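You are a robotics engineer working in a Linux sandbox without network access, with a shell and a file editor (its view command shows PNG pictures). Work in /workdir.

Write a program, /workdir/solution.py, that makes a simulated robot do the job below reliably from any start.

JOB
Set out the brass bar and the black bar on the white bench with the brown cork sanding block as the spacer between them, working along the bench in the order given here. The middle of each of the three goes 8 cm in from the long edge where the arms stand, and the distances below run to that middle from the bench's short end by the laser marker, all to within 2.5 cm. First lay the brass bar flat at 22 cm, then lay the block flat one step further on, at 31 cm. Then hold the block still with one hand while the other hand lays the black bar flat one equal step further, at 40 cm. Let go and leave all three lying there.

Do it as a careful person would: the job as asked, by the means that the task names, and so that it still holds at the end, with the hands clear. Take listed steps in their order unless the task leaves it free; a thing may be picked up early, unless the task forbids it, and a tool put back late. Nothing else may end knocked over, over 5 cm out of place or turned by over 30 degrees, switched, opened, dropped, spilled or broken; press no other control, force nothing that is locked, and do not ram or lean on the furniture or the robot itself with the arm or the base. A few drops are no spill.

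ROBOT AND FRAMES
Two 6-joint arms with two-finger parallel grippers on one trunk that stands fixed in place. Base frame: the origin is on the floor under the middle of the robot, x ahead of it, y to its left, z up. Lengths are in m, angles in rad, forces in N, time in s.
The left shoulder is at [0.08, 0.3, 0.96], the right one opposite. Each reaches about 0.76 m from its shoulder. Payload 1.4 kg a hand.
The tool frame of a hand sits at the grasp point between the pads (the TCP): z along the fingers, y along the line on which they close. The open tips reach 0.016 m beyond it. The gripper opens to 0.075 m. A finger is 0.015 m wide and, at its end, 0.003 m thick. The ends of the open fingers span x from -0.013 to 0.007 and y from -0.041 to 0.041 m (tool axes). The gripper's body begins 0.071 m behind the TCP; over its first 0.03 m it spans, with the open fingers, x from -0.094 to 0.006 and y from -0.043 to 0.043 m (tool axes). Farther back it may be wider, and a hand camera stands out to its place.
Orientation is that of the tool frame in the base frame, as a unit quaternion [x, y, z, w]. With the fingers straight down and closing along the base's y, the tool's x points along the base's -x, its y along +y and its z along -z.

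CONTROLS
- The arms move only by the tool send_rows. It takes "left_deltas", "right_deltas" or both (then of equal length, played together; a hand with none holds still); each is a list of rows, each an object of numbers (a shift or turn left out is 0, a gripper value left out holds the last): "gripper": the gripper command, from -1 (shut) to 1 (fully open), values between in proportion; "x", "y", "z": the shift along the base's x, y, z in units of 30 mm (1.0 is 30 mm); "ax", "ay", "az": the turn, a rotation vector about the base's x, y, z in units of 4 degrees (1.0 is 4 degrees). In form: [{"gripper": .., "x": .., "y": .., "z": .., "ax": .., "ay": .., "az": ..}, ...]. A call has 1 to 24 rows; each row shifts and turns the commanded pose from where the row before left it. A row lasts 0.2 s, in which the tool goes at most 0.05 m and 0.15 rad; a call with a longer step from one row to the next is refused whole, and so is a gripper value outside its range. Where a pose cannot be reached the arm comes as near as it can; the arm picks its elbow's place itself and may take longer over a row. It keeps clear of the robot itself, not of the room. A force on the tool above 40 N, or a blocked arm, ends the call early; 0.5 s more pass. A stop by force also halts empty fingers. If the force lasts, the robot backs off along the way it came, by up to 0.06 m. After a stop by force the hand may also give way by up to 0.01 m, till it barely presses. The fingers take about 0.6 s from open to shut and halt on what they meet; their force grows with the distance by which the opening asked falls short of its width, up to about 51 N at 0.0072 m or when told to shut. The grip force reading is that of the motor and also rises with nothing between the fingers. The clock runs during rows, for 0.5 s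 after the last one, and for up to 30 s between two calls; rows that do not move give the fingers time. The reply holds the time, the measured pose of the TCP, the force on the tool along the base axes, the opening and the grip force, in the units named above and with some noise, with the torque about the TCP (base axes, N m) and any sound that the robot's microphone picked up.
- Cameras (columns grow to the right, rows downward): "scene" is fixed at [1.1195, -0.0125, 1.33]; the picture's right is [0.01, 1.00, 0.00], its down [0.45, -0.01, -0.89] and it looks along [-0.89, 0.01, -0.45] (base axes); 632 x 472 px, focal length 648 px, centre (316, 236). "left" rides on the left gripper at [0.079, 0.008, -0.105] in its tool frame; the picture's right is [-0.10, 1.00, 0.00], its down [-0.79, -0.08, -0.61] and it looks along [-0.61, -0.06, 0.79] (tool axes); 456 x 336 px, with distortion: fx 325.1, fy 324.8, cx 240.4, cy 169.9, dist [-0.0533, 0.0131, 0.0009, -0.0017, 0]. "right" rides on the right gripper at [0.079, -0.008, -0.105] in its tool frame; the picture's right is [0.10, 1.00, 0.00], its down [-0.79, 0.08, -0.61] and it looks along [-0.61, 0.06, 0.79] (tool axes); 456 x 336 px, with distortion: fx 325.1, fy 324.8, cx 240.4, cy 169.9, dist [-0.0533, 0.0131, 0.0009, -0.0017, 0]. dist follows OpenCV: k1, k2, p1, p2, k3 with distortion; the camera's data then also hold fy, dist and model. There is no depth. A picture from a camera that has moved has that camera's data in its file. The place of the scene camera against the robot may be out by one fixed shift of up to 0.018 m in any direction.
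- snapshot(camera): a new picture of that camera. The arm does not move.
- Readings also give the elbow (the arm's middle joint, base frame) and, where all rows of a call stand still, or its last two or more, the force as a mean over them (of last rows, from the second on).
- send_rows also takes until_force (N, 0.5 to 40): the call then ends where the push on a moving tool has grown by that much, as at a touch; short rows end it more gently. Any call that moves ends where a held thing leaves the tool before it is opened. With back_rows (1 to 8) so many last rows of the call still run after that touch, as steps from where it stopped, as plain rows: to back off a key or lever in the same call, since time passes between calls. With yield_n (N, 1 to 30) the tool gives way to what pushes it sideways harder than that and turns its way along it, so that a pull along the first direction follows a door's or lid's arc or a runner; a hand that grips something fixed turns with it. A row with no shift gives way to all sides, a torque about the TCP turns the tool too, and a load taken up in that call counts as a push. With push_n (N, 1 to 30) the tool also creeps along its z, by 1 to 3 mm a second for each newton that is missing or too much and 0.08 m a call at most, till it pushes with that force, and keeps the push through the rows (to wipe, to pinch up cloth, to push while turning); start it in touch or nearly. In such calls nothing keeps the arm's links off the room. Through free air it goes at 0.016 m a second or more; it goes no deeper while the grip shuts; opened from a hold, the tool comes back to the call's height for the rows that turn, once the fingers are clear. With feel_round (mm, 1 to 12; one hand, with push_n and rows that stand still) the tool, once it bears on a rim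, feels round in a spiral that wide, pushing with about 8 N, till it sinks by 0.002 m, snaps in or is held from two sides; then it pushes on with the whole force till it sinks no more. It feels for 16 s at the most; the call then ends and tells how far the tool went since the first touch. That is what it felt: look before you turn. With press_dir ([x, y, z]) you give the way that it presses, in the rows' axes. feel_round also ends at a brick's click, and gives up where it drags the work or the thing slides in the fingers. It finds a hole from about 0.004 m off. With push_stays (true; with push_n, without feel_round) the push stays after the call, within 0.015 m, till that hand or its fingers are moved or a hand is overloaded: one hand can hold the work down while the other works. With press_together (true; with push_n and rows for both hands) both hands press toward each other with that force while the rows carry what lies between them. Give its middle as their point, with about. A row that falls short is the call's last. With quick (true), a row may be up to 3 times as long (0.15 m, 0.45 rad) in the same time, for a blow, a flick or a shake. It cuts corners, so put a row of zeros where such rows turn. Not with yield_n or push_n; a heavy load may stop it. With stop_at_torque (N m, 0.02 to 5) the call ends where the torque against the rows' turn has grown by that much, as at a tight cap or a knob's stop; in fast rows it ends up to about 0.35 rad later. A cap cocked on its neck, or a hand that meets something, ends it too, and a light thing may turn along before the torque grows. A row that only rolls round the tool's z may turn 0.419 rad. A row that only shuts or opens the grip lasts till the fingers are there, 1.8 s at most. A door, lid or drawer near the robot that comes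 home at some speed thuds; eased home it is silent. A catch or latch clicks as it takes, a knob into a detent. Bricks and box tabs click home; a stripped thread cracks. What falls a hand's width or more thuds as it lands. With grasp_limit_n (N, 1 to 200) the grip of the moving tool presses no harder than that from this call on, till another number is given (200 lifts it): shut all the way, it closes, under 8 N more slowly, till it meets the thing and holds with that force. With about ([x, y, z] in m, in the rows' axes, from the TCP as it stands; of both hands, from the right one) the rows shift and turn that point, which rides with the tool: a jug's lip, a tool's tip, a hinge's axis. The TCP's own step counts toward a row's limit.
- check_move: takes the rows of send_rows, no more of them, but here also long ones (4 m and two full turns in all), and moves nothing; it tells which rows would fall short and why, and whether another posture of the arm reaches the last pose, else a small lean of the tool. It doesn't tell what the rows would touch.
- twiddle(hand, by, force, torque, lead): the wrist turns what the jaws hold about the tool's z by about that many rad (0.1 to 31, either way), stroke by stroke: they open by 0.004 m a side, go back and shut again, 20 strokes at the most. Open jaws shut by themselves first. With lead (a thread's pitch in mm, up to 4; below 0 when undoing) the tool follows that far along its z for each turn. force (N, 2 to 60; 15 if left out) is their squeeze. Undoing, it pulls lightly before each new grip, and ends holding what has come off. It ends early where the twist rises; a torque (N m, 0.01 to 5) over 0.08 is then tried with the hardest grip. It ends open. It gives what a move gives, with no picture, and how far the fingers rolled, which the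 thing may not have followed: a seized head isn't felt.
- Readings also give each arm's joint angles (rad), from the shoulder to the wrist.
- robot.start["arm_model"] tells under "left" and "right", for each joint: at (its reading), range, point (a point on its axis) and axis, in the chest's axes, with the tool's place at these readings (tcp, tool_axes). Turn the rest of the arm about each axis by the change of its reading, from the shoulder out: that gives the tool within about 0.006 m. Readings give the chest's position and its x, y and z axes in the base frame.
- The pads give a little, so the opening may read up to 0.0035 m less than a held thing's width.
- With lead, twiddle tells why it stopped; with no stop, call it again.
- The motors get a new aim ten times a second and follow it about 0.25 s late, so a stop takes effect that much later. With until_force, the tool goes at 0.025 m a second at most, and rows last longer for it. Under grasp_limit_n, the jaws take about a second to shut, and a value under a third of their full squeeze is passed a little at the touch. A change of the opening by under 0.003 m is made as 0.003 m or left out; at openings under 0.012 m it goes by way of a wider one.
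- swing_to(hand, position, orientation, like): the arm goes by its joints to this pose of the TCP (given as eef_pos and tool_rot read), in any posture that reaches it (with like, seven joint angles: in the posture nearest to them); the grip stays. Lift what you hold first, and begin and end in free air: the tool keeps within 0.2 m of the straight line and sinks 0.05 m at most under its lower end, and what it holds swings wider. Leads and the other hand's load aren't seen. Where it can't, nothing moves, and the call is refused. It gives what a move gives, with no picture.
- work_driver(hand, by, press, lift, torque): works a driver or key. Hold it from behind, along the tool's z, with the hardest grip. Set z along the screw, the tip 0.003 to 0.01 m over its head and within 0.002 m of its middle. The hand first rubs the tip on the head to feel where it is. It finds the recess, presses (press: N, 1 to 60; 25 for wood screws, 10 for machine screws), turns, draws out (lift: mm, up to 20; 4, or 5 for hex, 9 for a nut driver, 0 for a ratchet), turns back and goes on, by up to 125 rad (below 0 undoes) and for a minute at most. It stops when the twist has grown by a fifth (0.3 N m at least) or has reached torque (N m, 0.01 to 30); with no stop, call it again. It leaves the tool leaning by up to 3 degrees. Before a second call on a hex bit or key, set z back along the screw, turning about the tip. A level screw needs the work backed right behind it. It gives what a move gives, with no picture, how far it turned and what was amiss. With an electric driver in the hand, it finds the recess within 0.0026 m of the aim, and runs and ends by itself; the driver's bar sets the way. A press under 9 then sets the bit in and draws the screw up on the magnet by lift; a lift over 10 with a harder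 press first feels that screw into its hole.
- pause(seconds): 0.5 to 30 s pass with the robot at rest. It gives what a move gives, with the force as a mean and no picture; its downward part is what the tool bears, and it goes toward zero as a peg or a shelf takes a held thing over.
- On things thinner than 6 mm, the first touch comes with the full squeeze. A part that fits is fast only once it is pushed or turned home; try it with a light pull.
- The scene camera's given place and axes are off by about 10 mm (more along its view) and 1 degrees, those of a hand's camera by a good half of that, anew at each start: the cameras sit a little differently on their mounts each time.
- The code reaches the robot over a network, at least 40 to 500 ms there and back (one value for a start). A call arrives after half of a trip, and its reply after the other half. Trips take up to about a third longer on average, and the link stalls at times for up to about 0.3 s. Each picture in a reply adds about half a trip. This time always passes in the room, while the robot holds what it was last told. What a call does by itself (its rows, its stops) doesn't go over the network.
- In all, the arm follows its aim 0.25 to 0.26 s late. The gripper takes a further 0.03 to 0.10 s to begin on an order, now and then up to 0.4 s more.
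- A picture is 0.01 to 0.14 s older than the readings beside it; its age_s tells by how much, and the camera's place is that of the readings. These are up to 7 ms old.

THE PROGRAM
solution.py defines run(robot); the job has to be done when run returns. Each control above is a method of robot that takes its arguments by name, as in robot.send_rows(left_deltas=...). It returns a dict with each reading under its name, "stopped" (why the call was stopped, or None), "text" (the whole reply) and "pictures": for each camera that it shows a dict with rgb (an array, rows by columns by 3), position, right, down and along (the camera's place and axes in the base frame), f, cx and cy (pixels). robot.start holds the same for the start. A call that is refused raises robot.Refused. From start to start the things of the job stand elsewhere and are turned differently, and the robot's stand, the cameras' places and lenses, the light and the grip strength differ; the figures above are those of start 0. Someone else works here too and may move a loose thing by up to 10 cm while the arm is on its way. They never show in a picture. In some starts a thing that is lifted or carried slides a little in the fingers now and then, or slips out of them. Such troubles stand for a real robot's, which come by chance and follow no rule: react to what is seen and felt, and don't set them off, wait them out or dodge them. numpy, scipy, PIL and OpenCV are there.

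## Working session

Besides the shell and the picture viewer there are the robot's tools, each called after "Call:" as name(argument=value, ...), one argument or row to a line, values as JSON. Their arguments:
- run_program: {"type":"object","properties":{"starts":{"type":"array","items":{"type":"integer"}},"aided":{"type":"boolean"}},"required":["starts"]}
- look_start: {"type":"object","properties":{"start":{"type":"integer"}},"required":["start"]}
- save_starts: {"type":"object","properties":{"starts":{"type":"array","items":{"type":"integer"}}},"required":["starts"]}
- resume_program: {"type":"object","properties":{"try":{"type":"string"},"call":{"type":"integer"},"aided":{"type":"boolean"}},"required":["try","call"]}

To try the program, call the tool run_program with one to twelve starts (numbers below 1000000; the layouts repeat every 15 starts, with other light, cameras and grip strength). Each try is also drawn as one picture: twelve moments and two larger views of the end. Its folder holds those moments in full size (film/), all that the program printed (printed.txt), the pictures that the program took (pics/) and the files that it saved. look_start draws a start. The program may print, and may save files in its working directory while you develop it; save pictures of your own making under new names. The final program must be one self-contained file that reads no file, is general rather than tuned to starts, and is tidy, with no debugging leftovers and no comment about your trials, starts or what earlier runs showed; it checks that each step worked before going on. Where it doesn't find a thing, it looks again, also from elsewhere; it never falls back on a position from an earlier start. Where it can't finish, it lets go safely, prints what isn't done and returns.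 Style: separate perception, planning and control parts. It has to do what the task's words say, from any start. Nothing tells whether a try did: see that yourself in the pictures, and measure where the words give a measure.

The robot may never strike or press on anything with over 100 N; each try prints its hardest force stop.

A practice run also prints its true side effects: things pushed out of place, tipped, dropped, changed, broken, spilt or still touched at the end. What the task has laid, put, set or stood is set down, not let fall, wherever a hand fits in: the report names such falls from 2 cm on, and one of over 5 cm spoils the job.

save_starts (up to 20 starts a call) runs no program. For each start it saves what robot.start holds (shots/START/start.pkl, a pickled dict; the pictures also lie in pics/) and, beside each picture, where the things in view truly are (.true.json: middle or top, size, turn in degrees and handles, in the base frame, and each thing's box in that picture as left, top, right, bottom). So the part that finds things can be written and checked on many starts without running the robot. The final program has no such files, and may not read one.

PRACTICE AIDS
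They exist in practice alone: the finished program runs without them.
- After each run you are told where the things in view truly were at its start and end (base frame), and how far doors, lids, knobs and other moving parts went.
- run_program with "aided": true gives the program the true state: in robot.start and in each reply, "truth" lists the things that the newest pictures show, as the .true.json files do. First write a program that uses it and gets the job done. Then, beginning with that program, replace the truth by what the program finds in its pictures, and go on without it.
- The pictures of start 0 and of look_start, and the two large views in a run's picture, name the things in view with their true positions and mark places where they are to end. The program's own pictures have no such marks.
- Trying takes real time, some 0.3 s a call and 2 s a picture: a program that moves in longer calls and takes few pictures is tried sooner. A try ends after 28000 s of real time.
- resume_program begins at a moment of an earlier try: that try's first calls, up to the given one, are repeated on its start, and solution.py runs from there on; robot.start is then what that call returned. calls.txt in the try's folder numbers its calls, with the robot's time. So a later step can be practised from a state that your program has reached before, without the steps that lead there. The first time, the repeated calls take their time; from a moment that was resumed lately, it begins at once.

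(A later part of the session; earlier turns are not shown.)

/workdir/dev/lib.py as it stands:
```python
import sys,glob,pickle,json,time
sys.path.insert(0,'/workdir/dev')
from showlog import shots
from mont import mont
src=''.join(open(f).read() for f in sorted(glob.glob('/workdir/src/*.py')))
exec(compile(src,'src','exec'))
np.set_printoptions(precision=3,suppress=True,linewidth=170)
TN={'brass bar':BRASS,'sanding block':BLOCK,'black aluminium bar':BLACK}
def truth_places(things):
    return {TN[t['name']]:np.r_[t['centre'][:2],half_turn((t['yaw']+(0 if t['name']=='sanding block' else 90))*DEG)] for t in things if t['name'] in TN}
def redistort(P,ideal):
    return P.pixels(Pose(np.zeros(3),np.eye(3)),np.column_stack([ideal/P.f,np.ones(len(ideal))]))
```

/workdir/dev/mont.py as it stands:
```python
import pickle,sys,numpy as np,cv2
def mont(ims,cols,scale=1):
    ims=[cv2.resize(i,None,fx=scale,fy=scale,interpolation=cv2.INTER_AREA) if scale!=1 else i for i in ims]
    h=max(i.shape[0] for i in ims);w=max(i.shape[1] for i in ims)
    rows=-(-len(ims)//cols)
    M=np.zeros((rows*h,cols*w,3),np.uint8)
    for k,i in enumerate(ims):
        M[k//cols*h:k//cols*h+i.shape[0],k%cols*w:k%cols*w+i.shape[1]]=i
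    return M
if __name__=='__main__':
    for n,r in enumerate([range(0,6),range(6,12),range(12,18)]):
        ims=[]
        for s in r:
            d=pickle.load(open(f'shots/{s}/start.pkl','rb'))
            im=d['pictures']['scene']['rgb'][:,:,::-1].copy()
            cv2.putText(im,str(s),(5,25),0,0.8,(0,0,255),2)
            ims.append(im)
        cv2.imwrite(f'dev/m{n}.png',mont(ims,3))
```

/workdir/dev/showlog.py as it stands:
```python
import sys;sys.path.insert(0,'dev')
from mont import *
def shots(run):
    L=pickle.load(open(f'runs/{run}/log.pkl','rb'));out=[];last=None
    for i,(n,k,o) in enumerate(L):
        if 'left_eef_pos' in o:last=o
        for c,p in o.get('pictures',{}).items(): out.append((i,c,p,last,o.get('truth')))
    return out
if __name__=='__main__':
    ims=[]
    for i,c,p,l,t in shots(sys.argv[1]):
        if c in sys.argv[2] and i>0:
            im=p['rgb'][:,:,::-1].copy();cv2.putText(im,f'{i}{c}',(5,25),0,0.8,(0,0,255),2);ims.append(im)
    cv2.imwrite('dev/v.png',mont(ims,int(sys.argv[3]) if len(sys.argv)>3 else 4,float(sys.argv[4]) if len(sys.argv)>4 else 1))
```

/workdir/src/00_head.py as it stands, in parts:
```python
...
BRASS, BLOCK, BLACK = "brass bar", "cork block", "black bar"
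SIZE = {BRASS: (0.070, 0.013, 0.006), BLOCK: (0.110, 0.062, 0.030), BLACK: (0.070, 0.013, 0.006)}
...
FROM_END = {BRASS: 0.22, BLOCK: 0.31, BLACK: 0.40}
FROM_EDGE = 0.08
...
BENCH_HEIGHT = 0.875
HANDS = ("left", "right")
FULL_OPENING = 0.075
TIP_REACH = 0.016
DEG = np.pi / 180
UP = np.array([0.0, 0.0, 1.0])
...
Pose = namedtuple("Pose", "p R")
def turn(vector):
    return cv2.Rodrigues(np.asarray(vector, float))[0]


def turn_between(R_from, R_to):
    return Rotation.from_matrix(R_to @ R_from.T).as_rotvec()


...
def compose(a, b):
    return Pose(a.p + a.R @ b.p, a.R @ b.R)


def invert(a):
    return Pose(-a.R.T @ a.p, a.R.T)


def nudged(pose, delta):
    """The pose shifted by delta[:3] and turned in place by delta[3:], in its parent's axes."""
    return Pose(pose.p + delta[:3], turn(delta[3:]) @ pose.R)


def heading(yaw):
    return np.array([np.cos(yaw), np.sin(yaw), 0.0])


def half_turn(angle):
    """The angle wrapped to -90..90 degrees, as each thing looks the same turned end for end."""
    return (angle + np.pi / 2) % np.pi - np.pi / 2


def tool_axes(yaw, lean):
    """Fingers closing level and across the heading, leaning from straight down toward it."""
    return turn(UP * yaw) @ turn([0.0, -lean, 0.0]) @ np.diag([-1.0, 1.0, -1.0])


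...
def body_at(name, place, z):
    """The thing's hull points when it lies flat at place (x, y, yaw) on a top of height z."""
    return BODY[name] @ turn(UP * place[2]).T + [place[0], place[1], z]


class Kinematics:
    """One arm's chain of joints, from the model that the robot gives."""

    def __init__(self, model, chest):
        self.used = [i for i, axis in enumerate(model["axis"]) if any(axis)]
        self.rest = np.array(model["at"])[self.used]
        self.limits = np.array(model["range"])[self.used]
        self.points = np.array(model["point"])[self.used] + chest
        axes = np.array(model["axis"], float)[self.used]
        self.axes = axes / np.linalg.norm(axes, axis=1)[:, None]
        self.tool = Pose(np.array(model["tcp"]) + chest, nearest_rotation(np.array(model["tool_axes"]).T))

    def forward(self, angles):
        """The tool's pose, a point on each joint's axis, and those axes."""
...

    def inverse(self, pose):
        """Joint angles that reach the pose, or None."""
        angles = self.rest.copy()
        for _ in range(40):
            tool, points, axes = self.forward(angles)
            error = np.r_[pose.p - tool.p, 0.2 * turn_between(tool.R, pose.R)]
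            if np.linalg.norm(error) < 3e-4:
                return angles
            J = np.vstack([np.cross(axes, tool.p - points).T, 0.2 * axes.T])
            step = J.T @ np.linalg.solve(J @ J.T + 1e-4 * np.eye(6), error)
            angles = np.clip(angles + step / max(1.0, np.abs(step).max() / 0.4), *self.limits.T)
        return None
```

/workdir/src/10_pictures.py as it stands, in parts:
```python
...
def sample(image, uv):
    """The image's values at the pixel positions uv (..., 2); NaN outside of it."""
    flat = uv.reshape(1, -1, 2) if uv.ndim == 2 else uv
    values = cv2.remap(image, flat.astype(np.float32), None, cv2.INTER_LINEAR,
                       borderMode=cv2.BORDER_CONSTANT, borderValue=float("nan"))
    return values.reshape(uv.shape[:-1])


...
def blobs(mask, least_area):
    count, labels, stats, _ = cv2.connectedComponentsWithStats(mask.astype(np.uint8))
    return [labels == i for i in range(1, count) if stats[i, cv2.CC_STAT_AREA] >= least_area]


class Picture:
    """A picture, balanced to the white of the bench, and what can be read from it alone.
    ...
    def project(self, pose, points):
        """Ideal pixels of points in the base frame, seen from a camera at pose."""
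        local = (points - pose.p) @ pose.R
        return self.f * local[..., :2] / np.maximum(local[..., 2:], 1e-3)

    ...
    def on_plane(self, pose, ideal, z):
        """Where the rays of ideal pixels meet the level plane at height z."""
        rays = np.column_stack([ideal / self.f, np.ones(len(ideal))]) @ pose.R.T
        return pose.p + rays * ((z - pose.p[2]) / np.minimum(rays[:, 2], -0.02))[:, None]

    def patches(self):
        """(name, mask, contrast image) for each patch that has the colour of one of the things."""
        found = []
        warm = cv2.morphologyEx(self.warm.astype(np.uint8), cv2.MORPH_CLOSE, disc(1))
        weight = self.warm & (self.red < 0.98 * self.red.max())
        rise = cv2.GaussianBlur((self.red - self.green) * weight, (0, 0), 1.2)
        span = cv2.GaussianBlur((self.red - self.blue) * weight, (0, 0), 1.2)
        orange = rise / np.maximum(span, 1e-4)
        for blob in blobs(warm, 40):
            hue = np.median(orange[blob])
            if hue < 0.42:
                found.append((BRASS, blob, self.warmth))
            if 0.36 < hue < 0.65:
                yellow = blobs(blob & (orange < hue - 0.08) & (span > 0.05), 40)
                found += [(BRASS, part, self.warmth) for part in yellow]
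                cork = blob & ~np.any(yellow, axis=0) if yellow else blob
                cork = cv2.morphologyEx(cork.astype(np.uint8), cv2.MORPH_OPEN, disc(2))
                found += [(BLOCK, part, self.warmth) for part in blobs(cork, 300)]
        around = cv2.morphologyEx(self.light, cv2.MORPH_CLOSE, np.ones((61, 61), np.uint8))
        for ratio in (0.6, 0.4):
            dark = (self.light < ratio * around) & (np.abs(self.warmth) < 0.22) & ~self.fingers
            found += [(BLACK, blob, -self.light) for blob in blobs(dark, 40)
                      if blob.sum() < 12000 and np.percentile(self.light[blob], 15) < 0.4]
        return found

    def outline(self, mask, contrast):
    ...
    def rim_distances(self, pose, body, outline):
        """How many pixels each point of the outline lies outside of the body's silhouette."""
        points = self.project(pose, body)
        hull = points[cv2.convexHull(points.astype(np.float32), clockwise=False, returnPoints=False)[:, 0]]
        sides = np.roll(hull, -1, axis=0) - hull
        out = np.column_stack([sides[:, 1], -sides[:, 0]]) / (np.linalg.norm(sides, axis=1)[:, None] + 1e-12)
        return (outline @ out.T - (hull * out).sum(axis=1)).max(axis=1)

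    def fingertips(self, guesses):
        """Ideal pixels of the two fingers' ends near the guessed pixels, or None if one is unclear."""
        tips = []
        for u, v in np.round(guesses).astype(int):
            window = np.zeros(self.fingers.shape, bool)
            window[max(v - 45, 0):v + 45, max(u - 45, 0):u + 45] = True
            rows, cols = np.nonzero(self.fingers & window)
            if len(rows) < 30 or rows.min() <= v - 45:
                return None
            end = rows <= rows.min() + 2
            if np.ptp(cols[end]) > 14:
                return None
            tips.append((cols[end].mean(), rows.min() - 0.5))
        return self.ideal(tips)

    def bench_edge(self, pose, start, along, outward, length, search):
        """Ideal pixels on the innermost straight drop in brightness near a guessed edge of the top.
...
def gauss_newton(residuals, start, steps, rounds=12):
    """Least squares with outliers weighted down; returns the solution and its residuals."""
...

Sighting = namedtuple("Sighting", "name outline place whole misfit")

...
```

```bash
cd /workdir; python3 - <<'E'
s=open('src/10_pictures.py').read()
a=s.index('Sighting = namedtuple')
s=s[:a]+'''Sighting = namedtuple("Sighting", "outline place whole misfit")


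def fit_patch(picture, pose, z, name, mask, contrast, believed, could_lie):
    """Fit the thing's shape to a patch; a Sighting, or None if the patch isn't that thing.

    A sighting is whole if enough of the rim is seen to fix the thing's place by itself.
    """
    outline, share = picture.outline(mask, contrast)
    if len(outline) < 12 or share < 0.3:
        return None
    ground = picture.on_plane(pose, outline, z + SIZE[name][2] / 2)[:, :2]
    middle = ground.mean(axis=0)
    long_way = np.linalg.svd(ground - middle, full_matrices=False)[2][0]
    if not could_lie(name, middle) or not 0.3 < np.ptp(ground @ long_way) / SIZE[name][0] < 4.0:
        return None
    slack = 0.08 * (pose.p[2] - z)

    def residuals(x):
        return np.r_[picture.rim_distances(pose, body_at(name, x, z + x[3]), outline), 2 * x[3] / slack]

    yaw = np.arctan2(long_way[1], long_way[0])
    guesses = [] if believed is None else [believed]
    guesses += [[*middle, yaw + extra] for extra in ((0, 60 * DEG, -60 * DEG) if name == BLOCK else (0,))]
    fits = [gauss_newton(residuals, [*guess, 0], np.array([1e-4, 1e-4, 2e-3, 1e-4])) for guess in guesses]
    x, r = min(fits, key=lambda fit: round(np.abs(fit[1]).mean(), 1))
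    silhouette = picture.project(pose, body_at(name, x, z + x[3])).astype(np.float32)
    area = max(cv2.contourArea(cv2.convexHull(silhouette)), 1.0)
    filled = mask.sum() / area
    misfit = np.percentile(np.abs(r[:-1]), 75) / (0.9 + 0.022 * np.sqrt(area))
    if misfit > 1 or abs(x[3]) > 3.5 * slack or not (0.3 if share < 0.97 else 0.75) < filled < 1.7:
        return None
    ray = np.r_[x[:2], z + x[3]] - pose.p
    xy = (pose.p + ray * (z - pose.p[2]) / ray[2])[:2]
    whole = filled > 0.8 and share > (0.6 if name == BLOCK else 0.85)
    return Sighting(outline, np.r_[xy, half_turn(x[2])], whole, misfit + abs(x[3]) / slack / 8)


def sight_things(picture, pose, z, believed, could_lie):
    """The most credible sighting of each thing in believed (name -> place or None)."""
    found = {name: [] for name in believed}
    for name, mask, contrast in picture.patches():
        sighting = name in found and fit_patch(picture, pose, z, name, mask, contrast, believed[name], could_lie)
        if sighting:
            near = believed[name] is not None and np.linalg.norm(sighting.place[:2] - believed[name][:2]) < 0.04
            found[name].append(((not near, not sighting.whole, sighting.misfit), sighting))
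    return {name: min(ranked, key=lambda item: item[0])[1] for name, ranked in found.items() if ranked}

'''
old=s[s.index("        around = cv2.morphologyEx"):s.index("        return found\n")]
new='''        around = cv2.morphologyEx(self.light, cv2.MORPH_CLOSE, np.ones((71, 71), np.uint8))
        grey = np.abs(self.warmth) < 0.22
        for ratio in (0.6, 0.4):
            dark = grey & (self.light < np.maximum(ratio * around, 0.33))
            found += [(BLACK, blob, -self.light) for blob in blobs(dark, 40)
                      if blob.sum() < 12000 and np.percentile(self.light[blob], 15) < 0.4
                      and np.median(around[blob]) > 0.55 and not self.fingers[blob].any()]
'''
s=s.replace(old,new)
s=s.replace("max(v - 45, 0):v + 45, max(u - 45, 0):u + 45","max(v - 65, 0):v + 65, max(u - 65, 0):u + 65").replace("rows.min() <= v - 45","rows.min() <= v - 65")
open('src/10_pictures.py','w').write(s)
E
cat > src/20_world.py <<'E'

# ======================================================================== perception: the estimate

LONG_EDGE, SHORT_END = "long edge", "short end"
CONFLICT = 22.0
POSE_PARTS = ("joints", "tool", "mount", "play")


def pose_spread(shift, angle):
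    return np.array([shift] * 3 + [angle] * 3)


def read_pose(reading, hand):
    return Pose(np.array(reading[hand + "_eef_pos"], float),
                Rotation.from_quat(reading[hand + "_tool_rot"]).as_matrix())


class World:
    """One Gaussian estimate of the bench, the things, and the errors of the arms and cameras.

    The bench is its corner at the laser marker's end (the robot's left), its yaw and its height.
    An arm errs by fixed offsets of its joints, its tool and its camera's mount, and by some play
    that is new in each picture.  Each picture refines all of these together.
    """

    def __init__(self, start):
        chest = np.array(start["chest position"], float)
        self.arms = {hand: Kinematics(start["arm_model"][hand], chest) for hand in HANDS}
        self.mounts = {hand: compose(invert(read_pose(start, hand)), Picture(hand, start["pictures"][hand]).given)
                       for hand in HANDS}
        self.spread = {"bench": np.array([0.2, 0.2, 3 * DEG, 0.01]), "scene": pose_spread(0.015, 1.0 * DEG)}
        self.spread.update({name: np.array([0.06, 0.06, 30 * DEG]) for name in SIZE})
        for hand in HANDS:
            self.spread.update({(hand, "joints"): np.full(6, 2.5 * DEG),
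                                (hand, "tool"): pose_spread(0.003, 0.7 * DEG),
                                (hand, "mount"): pose_spread(0.008, 0.6 * DEG),
                                (hand, "play"): pose_spread(0.0015, 0.45 * DEG)})
        ends = np.cumsum([len(spread) for spread in self.spread.values()])
        self.at = {part: np.arange(end - len(self.spread[part]), end) for part, end in zip(self.spread, ends)}
        self.x = np.zeros(ends[-1])
        self.P = np.diag(np.concatenate(list(self.spread.values())) ** 2)
        self.x[self.at["bench"]] = [*(read_pose(start, "left").p[:2] + 0.04), 0.0, BENCH_HEIGHT]
        for hand in HANDS:
            self._tie_joint_offsets(hand)
        self.known = set()
        self.held = set()
        self.hints = {}
        self.edges_seen = {LONG_EDGE: 0, SHORT_END: 0}
        self.tips_seen = {hand: [] for hand in HANDS}
        self.tips_known = set()
        self.pictures_taken = dict.fromkeys(HANDS + ("scene",), 0)
        self.cells = np.stack(np.meshgrid(np.arange(0.2, 0.9, 0.01), np.arange(-0.6, 0.6, 0.01)), -1).reshape(-1, 2)
        self.cell_is_bare = np.zeros(len(self.cells), bool)

    def _tie_joint_offsets(self, hand):
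        """The joints' offsets turn the tool by degrees but shift it by millimetres only."""
        arm = self.arms[hand]
        working = Pose(arm.points[0] * [0, 0.7, 0] + [0.42, 0, 0.92], tool_axes(0, 15 * DEG))
        shift = self._levers(hand, arm.inverse(working))[:3] / 0.005
        block = np.ix_(self.at[hand, "joints"], self.at[hand, "joints"])
        self.P[block] = np.linalg.inv(np.linalg.inv(self.P[block]) + shift.T @ shift)

    # ---- the bench and the things

    @property
    def z(self):
        return self.x[self.at["bench"][3]]

    def on_bench(self, from_edge, from_end):
        """The place (x, y, yaw) at these distances from the long edge and the short end."""
        x, y, yaw, _ = self.x[self.at["bench"]]
        return np.r_[([x, y, 0] + from_edge * heading(yaw) + from_end * heading(yaw - np.pi / 2))[:2], yaw]

    def distances(self, xy):
        """How far a point lies from the long edge and from the short end."""
        x, y, yaw, _ = self.x[self.at["bench"]]
        offset = np.asarray(xy)[..., :2] - [x, y]
        return offset @ heading(yaw)[:2], offset @ heading(yaw - np.pi / 2)[:2]

    def goal(self, name):
        return self.on_bench(FROM_EDGE, FROM_END[name])

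    def place(self, name):
        x, y, yaw = self.x[self.at[name]]
        return np.array([x, y, half_turn(yaw)])

    def lying(self, but=None):
        return {name: self.place(name) for name in SIZE if name in self.known - self.held and name != but}

    def miss(self, name):
        return np.linalg.norm(self.place(name)[:2] - self.goal(name)[:2])

    def is_bare(self, name, place, margin):
        """Whether the bench was seen bare (or under the job's things) all over this footprint."""
        under = footprint_distance(name, place, self.cells) < margin
        return bool(self.cell_is_bare[under].all())

    def forget(self, part, value=0.0, spread=None):
        self.x, self.P = self._loosened(self.x, self.P, part, value, spread)

    def forget_bench(self):
        self.forget("bench", self.x[self.at["bench"]])
        self.edges_seen = dict.fromkeys(self.edges_seen, 0)

    def let_go(self, name, place):
        self.held.discard(name)
        self.hints.pop(name, None)
        self.forget(name, place, np.array([0.015, 0.015, 8 * DEG]))

    def _loosened(self, x, P, part, value, spread=None):
        x, P, at = x.copy(), P.copy(), self.at[part]
        x[at] = value
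        P[at, :] = P[:, at] = 0.0
        P[at, at] = (self.spread[part] if spread is None else spread) ** 2
        return x, P

    # ---- the arms

    def _levers(self, hand, angles):
        tool, points, axes = self.arms[hand].forward(angles)
        return np.vstack([np.cross(axes, tool.p - points).T, axes.T])

    def _true_tool(self, x, hand, read, levers):
        tool = x[self.at[hand, "tool"]]
        shifted = nudged(read, levers @ x[self.at[hand, "joints"]] + x[self.at[hand, "play"]])
        return compose(shifted, Pose(tool[:3], turn(tool[3:])))

    def _mount(self, x, hand):
        return nudged(self.mounts[hand], x[self.at[hand, "mount"]])

    def camera_on_tool(self, hand):
        return self._mount(self.x, hand).p

    def angles(self, reading, hand):
        return np.array(reading[hand + "_joint angles"], float)[self.arms[hand].used]

    def tool(self, reading, hand):
        """Where the tool truly is at this reading."""
        return self._true_tool(self.x, hand, read_pose(reading, hand), self._levers(hand, self.angles(reading, hand)))

    def reading_for(self, hand, pose):
        """What the readings have to show for the tool to be truly at pose."""
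        levers = self._levers(hand, self.arms[hand].nearest(pose)[0])
        read = pose
        for _ in range(2):
            true = self._true_tool(self.x, hand, read, levers)
            read = nudged(read, np.r_[pose.p - true.p, turn_between(true.R, pose.R)])
        return read

    def reaches(self, hand, pose):
        return self.arms[hand].inverse(self.reading_for(hand, pose)) is not None

    # ---- taking in a picture

    def absorb(self, picture, reading):
        """Refine the estimate by a picture; returns the things it confirms (name -> seen whole)."""
        camera = picture.camera
        if camera in HANDS:
            self.forget((camera, "play"))
            self._absorb_fingertips(picture, reading[camera + "_gripper_width"])
            read = compose(picture.given, invert(self.mounts[camera]))
            levers = self._levers(camera, self.angles(reading, camera))
            parts = [(camera, part) for part in POSE_PARTS]

            def view(x):
                return compose(self._true_tool(x, camera, read, levers), self._mount(x, camera))
        else:
            parts = ["scene"]

            def view(x):
                return nudged(picture.given, x[self.at["scene"]])

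        believed = {name: self.place(name) if name in self.known else None for name in SIZE if name not in self.held}
        sightings = sight_things(picture, view(self.x), self.z, believed, self._could_lie)
        for name in set(sightings) - self.known:
            self.forget(name, sightings[name].place)
            self.known.add(name)
        terms = {name: self._outline_term(picture, name, sighting.outline) for name, sighting in sightings.items()}
        for edge in self.edges_seen:
            points = self._find_edge(picture, view(self.x), edge)
            if points is not None:
                terms[edge] = self._edge_term(picture, edge, points)
        used = self._fuse(view, terms, parts + ["bench"] + list(sightings), sightings)
        for edge in used & set(self.edges_seen):
            self.edges_seen[edge] += 1
        self.hints.update({name: sightings[name].place for name in set(sightings) - used})
        self.pictures_taken[camera] += 1
        self._map_bare(picture, view(self.x))
        return {name: sightings[name].whole for name in used & set(sightings)}

    def _could_lie(self, name, xy):
        from_edge, from_end = self.distances(xy)
        slack = 0.02 if all(self.edges_seen.values()) else 0.1
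        return -slack < from_edge < 0.45 and -slack < from_end < 0.9

    def _absorb_fingertips(self, picture, opening):
        """Fix the camera's mount once two pictures agree on where the open fingers end."""
        hand = picture.camera
        if hand in self.tips_known or opening < FULL_OPENING - 0.002:
            return
        ends = np.array([[0.005, side * (opening / 2 + 0.00165), TIP_REACH] for side in (-1, 1)])
        tips = picture.fingertips(picture.pixels(self.mounts[hand], ends))
        if tips is None:
            return
        agreeing = [seen for seen in self.tips_seen[hand] if np.abs(seen - tips).max() < 2.5]
        self.tips_seen[hand].append(tips)
        if agreeing:
            tips = (tips + agreeing[-1]) / 2
            term = (lambda x, mount: (picture.project(mount, ends) - tips).ravel(), 1.2)
            _, self.x, self.P = self._solve(self.x, self.P, lambda x: self._mount(x, hand), [term], [(hand, "mount")])
            self.tips_known.add(hand)

    def _outline_term(self, picture, name, outline):
        def pixels(x, pose):
            return picture.rim_distances(pose, body_at(name, x[self.at[name]], x[self.at["bench"][3]]), outline)
        return pixels, np.sqrt(10 / len(outline)) / (0.8 + 0.004 * np.ptp(outline, axis=0).max())

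    def _edge_line(self, x, edge):
        """The corner, the way along the edge, and the way out from the top."""
        cx, cy, yaw, z = x[self.at["bench"]]
        inward, onward = heading(yaw), heading(yaw - np.pi / 2)
        return (np.array([cx, cy, z]),) + ((onward, -inward) if edge == LONG_EDGE else (inward, -onward))

    def _find_edge(self, picture, pose, edge):
        corner, along, outward = self._edge_line(self.x, edge)
        settled = self.edges_seen[edge] >= 2
        if not settled and picture.camera != "left":
            return None
        if picture.camera in HANDS and abs((corner - pose.p) @ outward) > 0.3:
            return None
        search = 0.14 if not settled else 0.03 if self.pictures_taken[picture.camera] >= 2 else 0.06
        return picture.bench_edge(pose, corner + 0.06 * along, along, outward, 0.7 if edge == LONG_EDGE else 0.3, search)

    def _edge_term(self, picture, edge, points):
        def pixels(x, pose):
            corner, along, _ = self._edge_line(x, edge)
            normal = pose.R.T @ np.cross(corner - pose.p, along)
            return (points @ normal[:2] + picture.f * normal[2]) / np.linalg.norm(normal[:2])
        return pixels, np.sqrt(4 / len(points)) / 1.5

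    def _fuse(self, view, terms, parts, sightings):
        """Update by the terms.  One that conflicts is a thing that has moved, or else is left out."""
        prior = self.x, self.P
        best = self._solve(*prior, view, terms.values(), parts)
        doubtful = set(terms)
        while best[0] > CONFLICT and doubtful:
            options = []
            for label in doubtful:
                if label in sightings and sightings[label].whole:
                    start, kept = self._loosened(*prior, label, sightings[label].place), terms
                else:
                    start, kept = prior, {other: term for other, term in terms.items() if other != label}
                options.append((self._solve(*start, view, kept.values(), parts), label, start, kept))
            result, label, start, kept = min(options, key=lambda option: option[0][0])
            if result[0] > best[0] - CONFLICT:
                break
            best, prior, terms = result, start, kept
            doubtful.remove(label)
        _, self.x, self.P = best
        return set(terms)

    def _solve(self, x0, P, view, terms, parts):
        """Iterated Kalman update; each term is (pixel errors by state and view, their weight)."""
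        terms = list(terms)
        if not terms:
            return 0.0, x0, P
        free = np.concatenate([self.at[part] for part in parts])
        steps = np.concatenate([self.spread[part] for part in parts]).clip(max=0.03) * 0.01
        information = np.linalg.inv(P)

        def errors(x):
            pose = view(x)
            return [pixels(x, pose) for pixels, _ in terms]

        x = x0.copy()
        for _ in range(8):
            each = errors(x)
            weight = np.concatenate([w / np.sqrt(1 + (e / max(2.0, 3 * np.median(np.abs(e)))) ** 2)
                                     for e, (_, w) in zip(each, terms)])
            r = np.concatenate(each)
            H = np.zeros((len(r), len(x)))
            for i, step in zip(free, steps):
                probe = x.copy()
                probe[i] += step
                H[:, i] = (np.concatenate(errors(probe)) - r) / step * weight
            posterior = information + H.T @ H
            move = np.linalg.solve(posterior, -H.T @ (r * weight) - information @ (x - x0))
            x += move
            if move @ posterior @ move < 0.1:
                break
        cost = np.sum((np.concatenate(errors(x)) * weight) ** 2) + (x - x0) @ information @ (x - x0)
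        P = np.linalg.inv(posterior)
        return cost, x, (P + P.T) / 2

    def _map_bare(self, picture, pose):
        if self.pictures_taken[picture.camera] < 2:
            return
        pixels = picture.pixels(pose, np.column_stack([self.cells, np.full(len(self.cells), self.z)]))
        self.cell_is_bare |= (sample(picture.light, pixels) > 0.65) & (np.abs(sample(picture.warmth, pixels)) < 0.12)
        for name, place in self.lying().items():
            self.cell_is_bare |= footprint_distance(name, place, self.cells) < 0.012

E
python3 - <<'E'
s=open('/workdir/src/00_head.py').read()
old=s[s.index('    def inverse(self, pose):'):]
new='''    def nearest(self, pose):
        """The joint angles, clear of their limits, that come nearest to the pose, and how near."""
        angles = np.clip(self.rest, *self.limits.T)
        for _ in range(25):
            tool, points, axes = self.forward(angles)
            error = np.r_[pose.p - tool.p, 0.2 * turn_between(tool.R, pose.R)]
            if np.linalg.norm(error) < 5e-4:
                break
            J = np.vstack([np.cross(axes, tool.p - points).T, 0.2 * axes.T])
            step = J.T @ np.linalg.solve(J @ J.T + 2e-5 * np.eye(6), error)
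            angles = np.clip(angles + step / max(1.0, np.abs(step).max() / 0.4), *self.limits.T)
        return angles, np.linalg.norm(error)

    def inverse(self, pose):
        """Joint angles that reach the pose, or None."""
        angles, error = self.nearest(pose)
        return angles if error < 1e-3 else None

'''
s=s.replace(old,new)
s=s.replace('''        self.limits = np.array(model["range"])[self.used]
''','''        self.limits = np.array(model["range"])[self.used] + np.outer(self.MARGINS, [1, -1])
''').replace('''from the model that the robot gives."""
''','''from the model that the robot gives."""

    MARGINS = (0.05, 0.05, 0.3, 0.03, 0.1, 0.05)
''')
s=s.replace('''class Kinematics:''','''def footprint_distance(name, place, points):
    """How far points (..., 2 or more) lie outside of the thing's footprint; below 0 inside."""
    local = np.abs((points[..., :2] - place[:2]) @ turn(UP * place[2])[:2, :2]) - np.array(SIZE[name][:2]) / 2
    return np.linalg.norm(local.clip(min=0), axis=-1) + local.max(axis=-1).clip(max=0)


class Kinematics:''')
open('/workdir/src/00_head.py','w').write(s)
E
cat > dev/t8.py <<'E'
exec(open('dev/lib.py').read())
for run in sys.argv[1:]:
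    L=pickle.load(open(f'runs/{run}/log.pkl','rb'));W=World(L[0][2])
    sh=shots(run)
    for i,c,p,l,t in sh:
        P=Picture(c,p);t0=time.time()
        if i==0 and c!='scene':W._absorb_fingertips(P,l[c+'_gripper_width']);continue
        seen=W.absorb(P,l);T=truth_places(t)
        print(i,c,f'{time.time()-t0:.2f}',W.x[W.at['bench']]*[1,1,57.3,1],list(W.edges_seen.values()),' | '.join(f"{n[:5]} {((W.place(n)-T[n])*[1000,1000,57.3]).round() if n in T else 'NT'} {int(seen[n])}" for n in seen),list(W.hints));W.hints={}
E
export OMP_NUM_THREADS=1 OPENBLAS_NUM_THREADS=1; python3 dev/t8.py 005_start6 005_start10
```

```text
0 scene 0.23 [0.346 0.341 0.    0.875] [0, 0] cork  [-5. 25. -2.] 1 | black [-9. 20. -1.] 1 []
3 left 0.11 [0.298 0.337 1.631 0.873] [1, 1] brass [6. 7. 1.] 1 | cork  [9. 7. 1.] 0 []
5 left 0.14 [0.298 0.338 0.778 0.873] [2, 2] brass [3. 6. 1.] 1 | cork  [4. 5. 0.] 1 []
7 left 0.06 [0.298 0.339 0.68  0.872] [3, 3] brass [4. 6. 1.] 1 []
9 left 0.07 [0.296 0.339 0.652 0.872] [4, 3] cork  [3. 5. 0.] 0 []
11 left 0.03 [0.296 0.339 0.727 0.872] [5, 3]  []
13 left 0.09 [0.297 0.34  0.501 0.873] [6, 4] brass [4. 6. 0.] 1 | cork  [4. 5. 0.] 0 []
15 left 0.14 [0.297 0.341 0.158 0.872] [7, 5] brass [3. 6. 0.] 1 | cork  [ 2.  4. -0.] 1 []
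17 left 0.10 [0.297 0.341 0.242 0.873] [7, 6] brass [2. 7. 0.] 0 | cork  [ 2.  6. -0.] 1 []
19 left 0.10 [0.297 0.341 0.251 0.874] [7, 7] brass [2. 7. 0.] 1 | cork  [ 1.  6. -0.] 0 []
21 left 0.07 [0.296 0.341 0.258 0.874] [7, 8] brass [1. 7. 0.] 1 | cork  [ 1.  7. -0.] 0 []
23 left 0.44 [0.296 0.342 0.172 0.874] [7, 8] brass [1. 8. 0.] 1 | cork  [ 0.  7. -0.] 1 ['black bar']
25 left 0.13 [0.296 0.342 0.108 0.874] [7, 8] brass [-0.  8.  0.] 0 | cork  [-1.  7. -0.] 1 []
27 left 0.13 [0.296 0.342 0.136 0.874] [8, 8] brass [-1.  8.  0.] 0 | cork  [-1.  7. -0.] 0 []
29 left 0.08 [0.295 0.342 0.132 0.874] [9, 8] brass [-1.  8.  0.] 1 | cork  [-1.  7. -0.] 1 []
31 left 0.06 [0.295 0.342 0.134 0.873] [10, 9] brass [-1.  8.  0.] 1 []
33 left 0.06 [0.295 0.342 0.134 0.873] [11, 10] brass [-1.  8.  0.] 1 []
37 right 0.03 [0.295 0.342 0.256 0.873] [12, 10]  []
39 right 0.06 [0.295 0.342 0.244 0.873] [13, 10]  []
41 right 0.08 [0.295 0.342 0.239 0.874] [14, 10] cork  [-1.  8. -0.] 1 []
43 right 0.08 [0.296 0.342 0.231 0.874] [15, 10] black [-2.  4.  0.] 1 []
45 right 0.09 [0.296 0.342 0.196 0.874] [16, 10] brass [0. 8. 0.] 0 | cork  [ 0.  7. -0.] 1 []
47 right 0.03 [0.296 0.342 0.17  0.874] [17, 10]  []
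49 right 0.09 [0.296 0.342 0.173 0.874] [17, 10] black [-1.  2. -0.] 1 []
51 right 0.11 [0.296 0.342 0.193 0.873] [17, 10] black [-1.  2. -0.] 1 []
53 right 0.17 [0.296 0.342 0.187 0.873] [18, 10] black [ 1.  3. -0.] 1 []
55 right 0.04 [0.296 0.342 0.171 0.873] [19, 10]  []
57 right 0.05 [0.296 0.342 0.164 0.873] [20, 10]  []
59 right 0.13 [0.296 0.342 0.159 0.873] [21, 10]  ['brass bar']
61 scene 0.59 [0.296 0.343 0.203 0.873] [22, 11] brass [0. 9. 0.] 0 | cork  [ 0.  8. -0.] 1 ['black bar']
0 scene 0.17 [0.346 0.342 0.    0.879] [0, 0] brass [-18.   3.  -1.] 1 | cork  [-15.  -1.  -0.] 1 | black [-13.  -5.   0.] 1 []
3 left 0.13 [ 0.35   0.342 -0.102  0.875] [1, 0] brass [ 3. -1. -1.] 1 | cork  [ 3. -2. -1.] 0 []
5 left 0.09 [ 0.349  0.342 -0.129  0.875] [2, 0] brass [ 1.  0. -0.] 1 | cork  [ 2. -0. -0.] 1 []
7 left 0.05 [ 0.349  0.385 -0.095  0.875] [3, 1] brass [ 2.  1. -0.] 1 []
9 left 0.08 [0.347 0.384 0.031 0.874] [4, 1] brass [ 0.  1. -0.] 0 []
11 left 0.03 [0.346 0.384 0.095 0.875] [5, 1]  []
13 left 0.09 [ 0.346  0.386 -0.01   0.876] [6, 2] brass [-1.  2. -0.] 1 | cork  [-0.  1. -0.] 0 []
15 left 0.11 [ 0.346  0.387 -0.077  0.876] [7, 3] brass [-1.  2. -0.] 1 | cork  [-1.  1. -0.] 1 []
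17 left 0.08 [ 0.345  0.387 -0.064  0.876] [8, 4] brass [-2.  2. -0.] 0 | cork  [-2.  1. -0.] 1 []
19 left 0.10 [ 0.346  0.387 -0.064  0.876] [8, 5] brass [-2.  2. -0.] 1 | cork  [-2.  1. -0.] 0 []
21 left 0.11 [ 0.345  0.387 -0.017  0.877] [8, 6] brass [-2.  2. -0.] 1 | cork  [-2.  1. -0.] 0 []
23 left 0.46 [ 0.345  0.387 -0.069  0.877] [8, 6] brass [-3.  3. -0.] 0 | cork  [-3.  2. -0.] 1 ['black bar']
25 left 0.11 [ 0.344  0.387 -0.053  0.877] [8, 6] cork  [-4.  2. -0.] 1 []
27 left 0.14 [ 0.344  0.387 -0.093  0.877] [9, 6] black [-5. -1. -0.] 0 []
29 left 0.07 [ 0.344  0.387 -0.081  0.877] [10, 6] brass [-4.  3. -0.] 1 | cork  [-4.  2. -0.] 1 []
31 left 0.04 [ 0.344  0.388 -0.065  0.877] [11, 7] brass [-4.  3. -0.] 1 []
33 left 0.04 [ 0.344  0.388 -0.069  0.877] [12, 8] brass [-4.  3. -0.] 0 []
37 right 0.11 [0.345 0.388 0.125 0.875] [13, 8] black [-2. -0.  0.] 1 []
39 right 0.03 [0.345 0.388 0.111 0.876] [14, 8]  []
41 right 0.10 [0.345 0.388 0.094 0.875] [15, 8] cork  [-2.  4. -0.] 0 | black [-2. -1.  0.] 1 []
43 right 0.10 [0.345 0.388 0.104 0.875] [16, 8] black [-1. -0.  0.] 1 []
45 right 0.07 [0.345 0.388 0.105 0.875] [17, 8] cork  [-2.  4. -0.] 1 | black [-1. -1.  0.] 1 []
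47 right 0.02 [0.345 0.388 0.1   0.875] [18, 8]  []
49 right 0.11 [0.345 0.388 0.127 0.875] [18, 8] black [-1. -0.  0.] 1 []
51 right 0.08 [0.345 0.388 0.125 0.875] [18, 8] black [-1. -0.  0.] 1 []
53 right 0.12 [0.345 0.388 0.157 0.875] [19, 8] cork  [-2.  4. -0.] 0 | black [-1. -0. -0.] 1 []
55 right 0.06 [0.345 0.389 0.185 0.875] [20, 8] black [-1.  0.  0.] 1 []
57 right 0.04 [0.345 0.389 0.185 0.875] [21, 8]  []
59 right 0.18 [0.345 0.389 0.183 0.875] [22, 8]  ['black bar']
61 scene 0.21 [0.345 0.388 0.156 0.875] [23, 9] brass [-2.  5.  0.] 1 | cork  [-2.  4. -0.] 1 | black [-2.  0.  0.] 1 []
```

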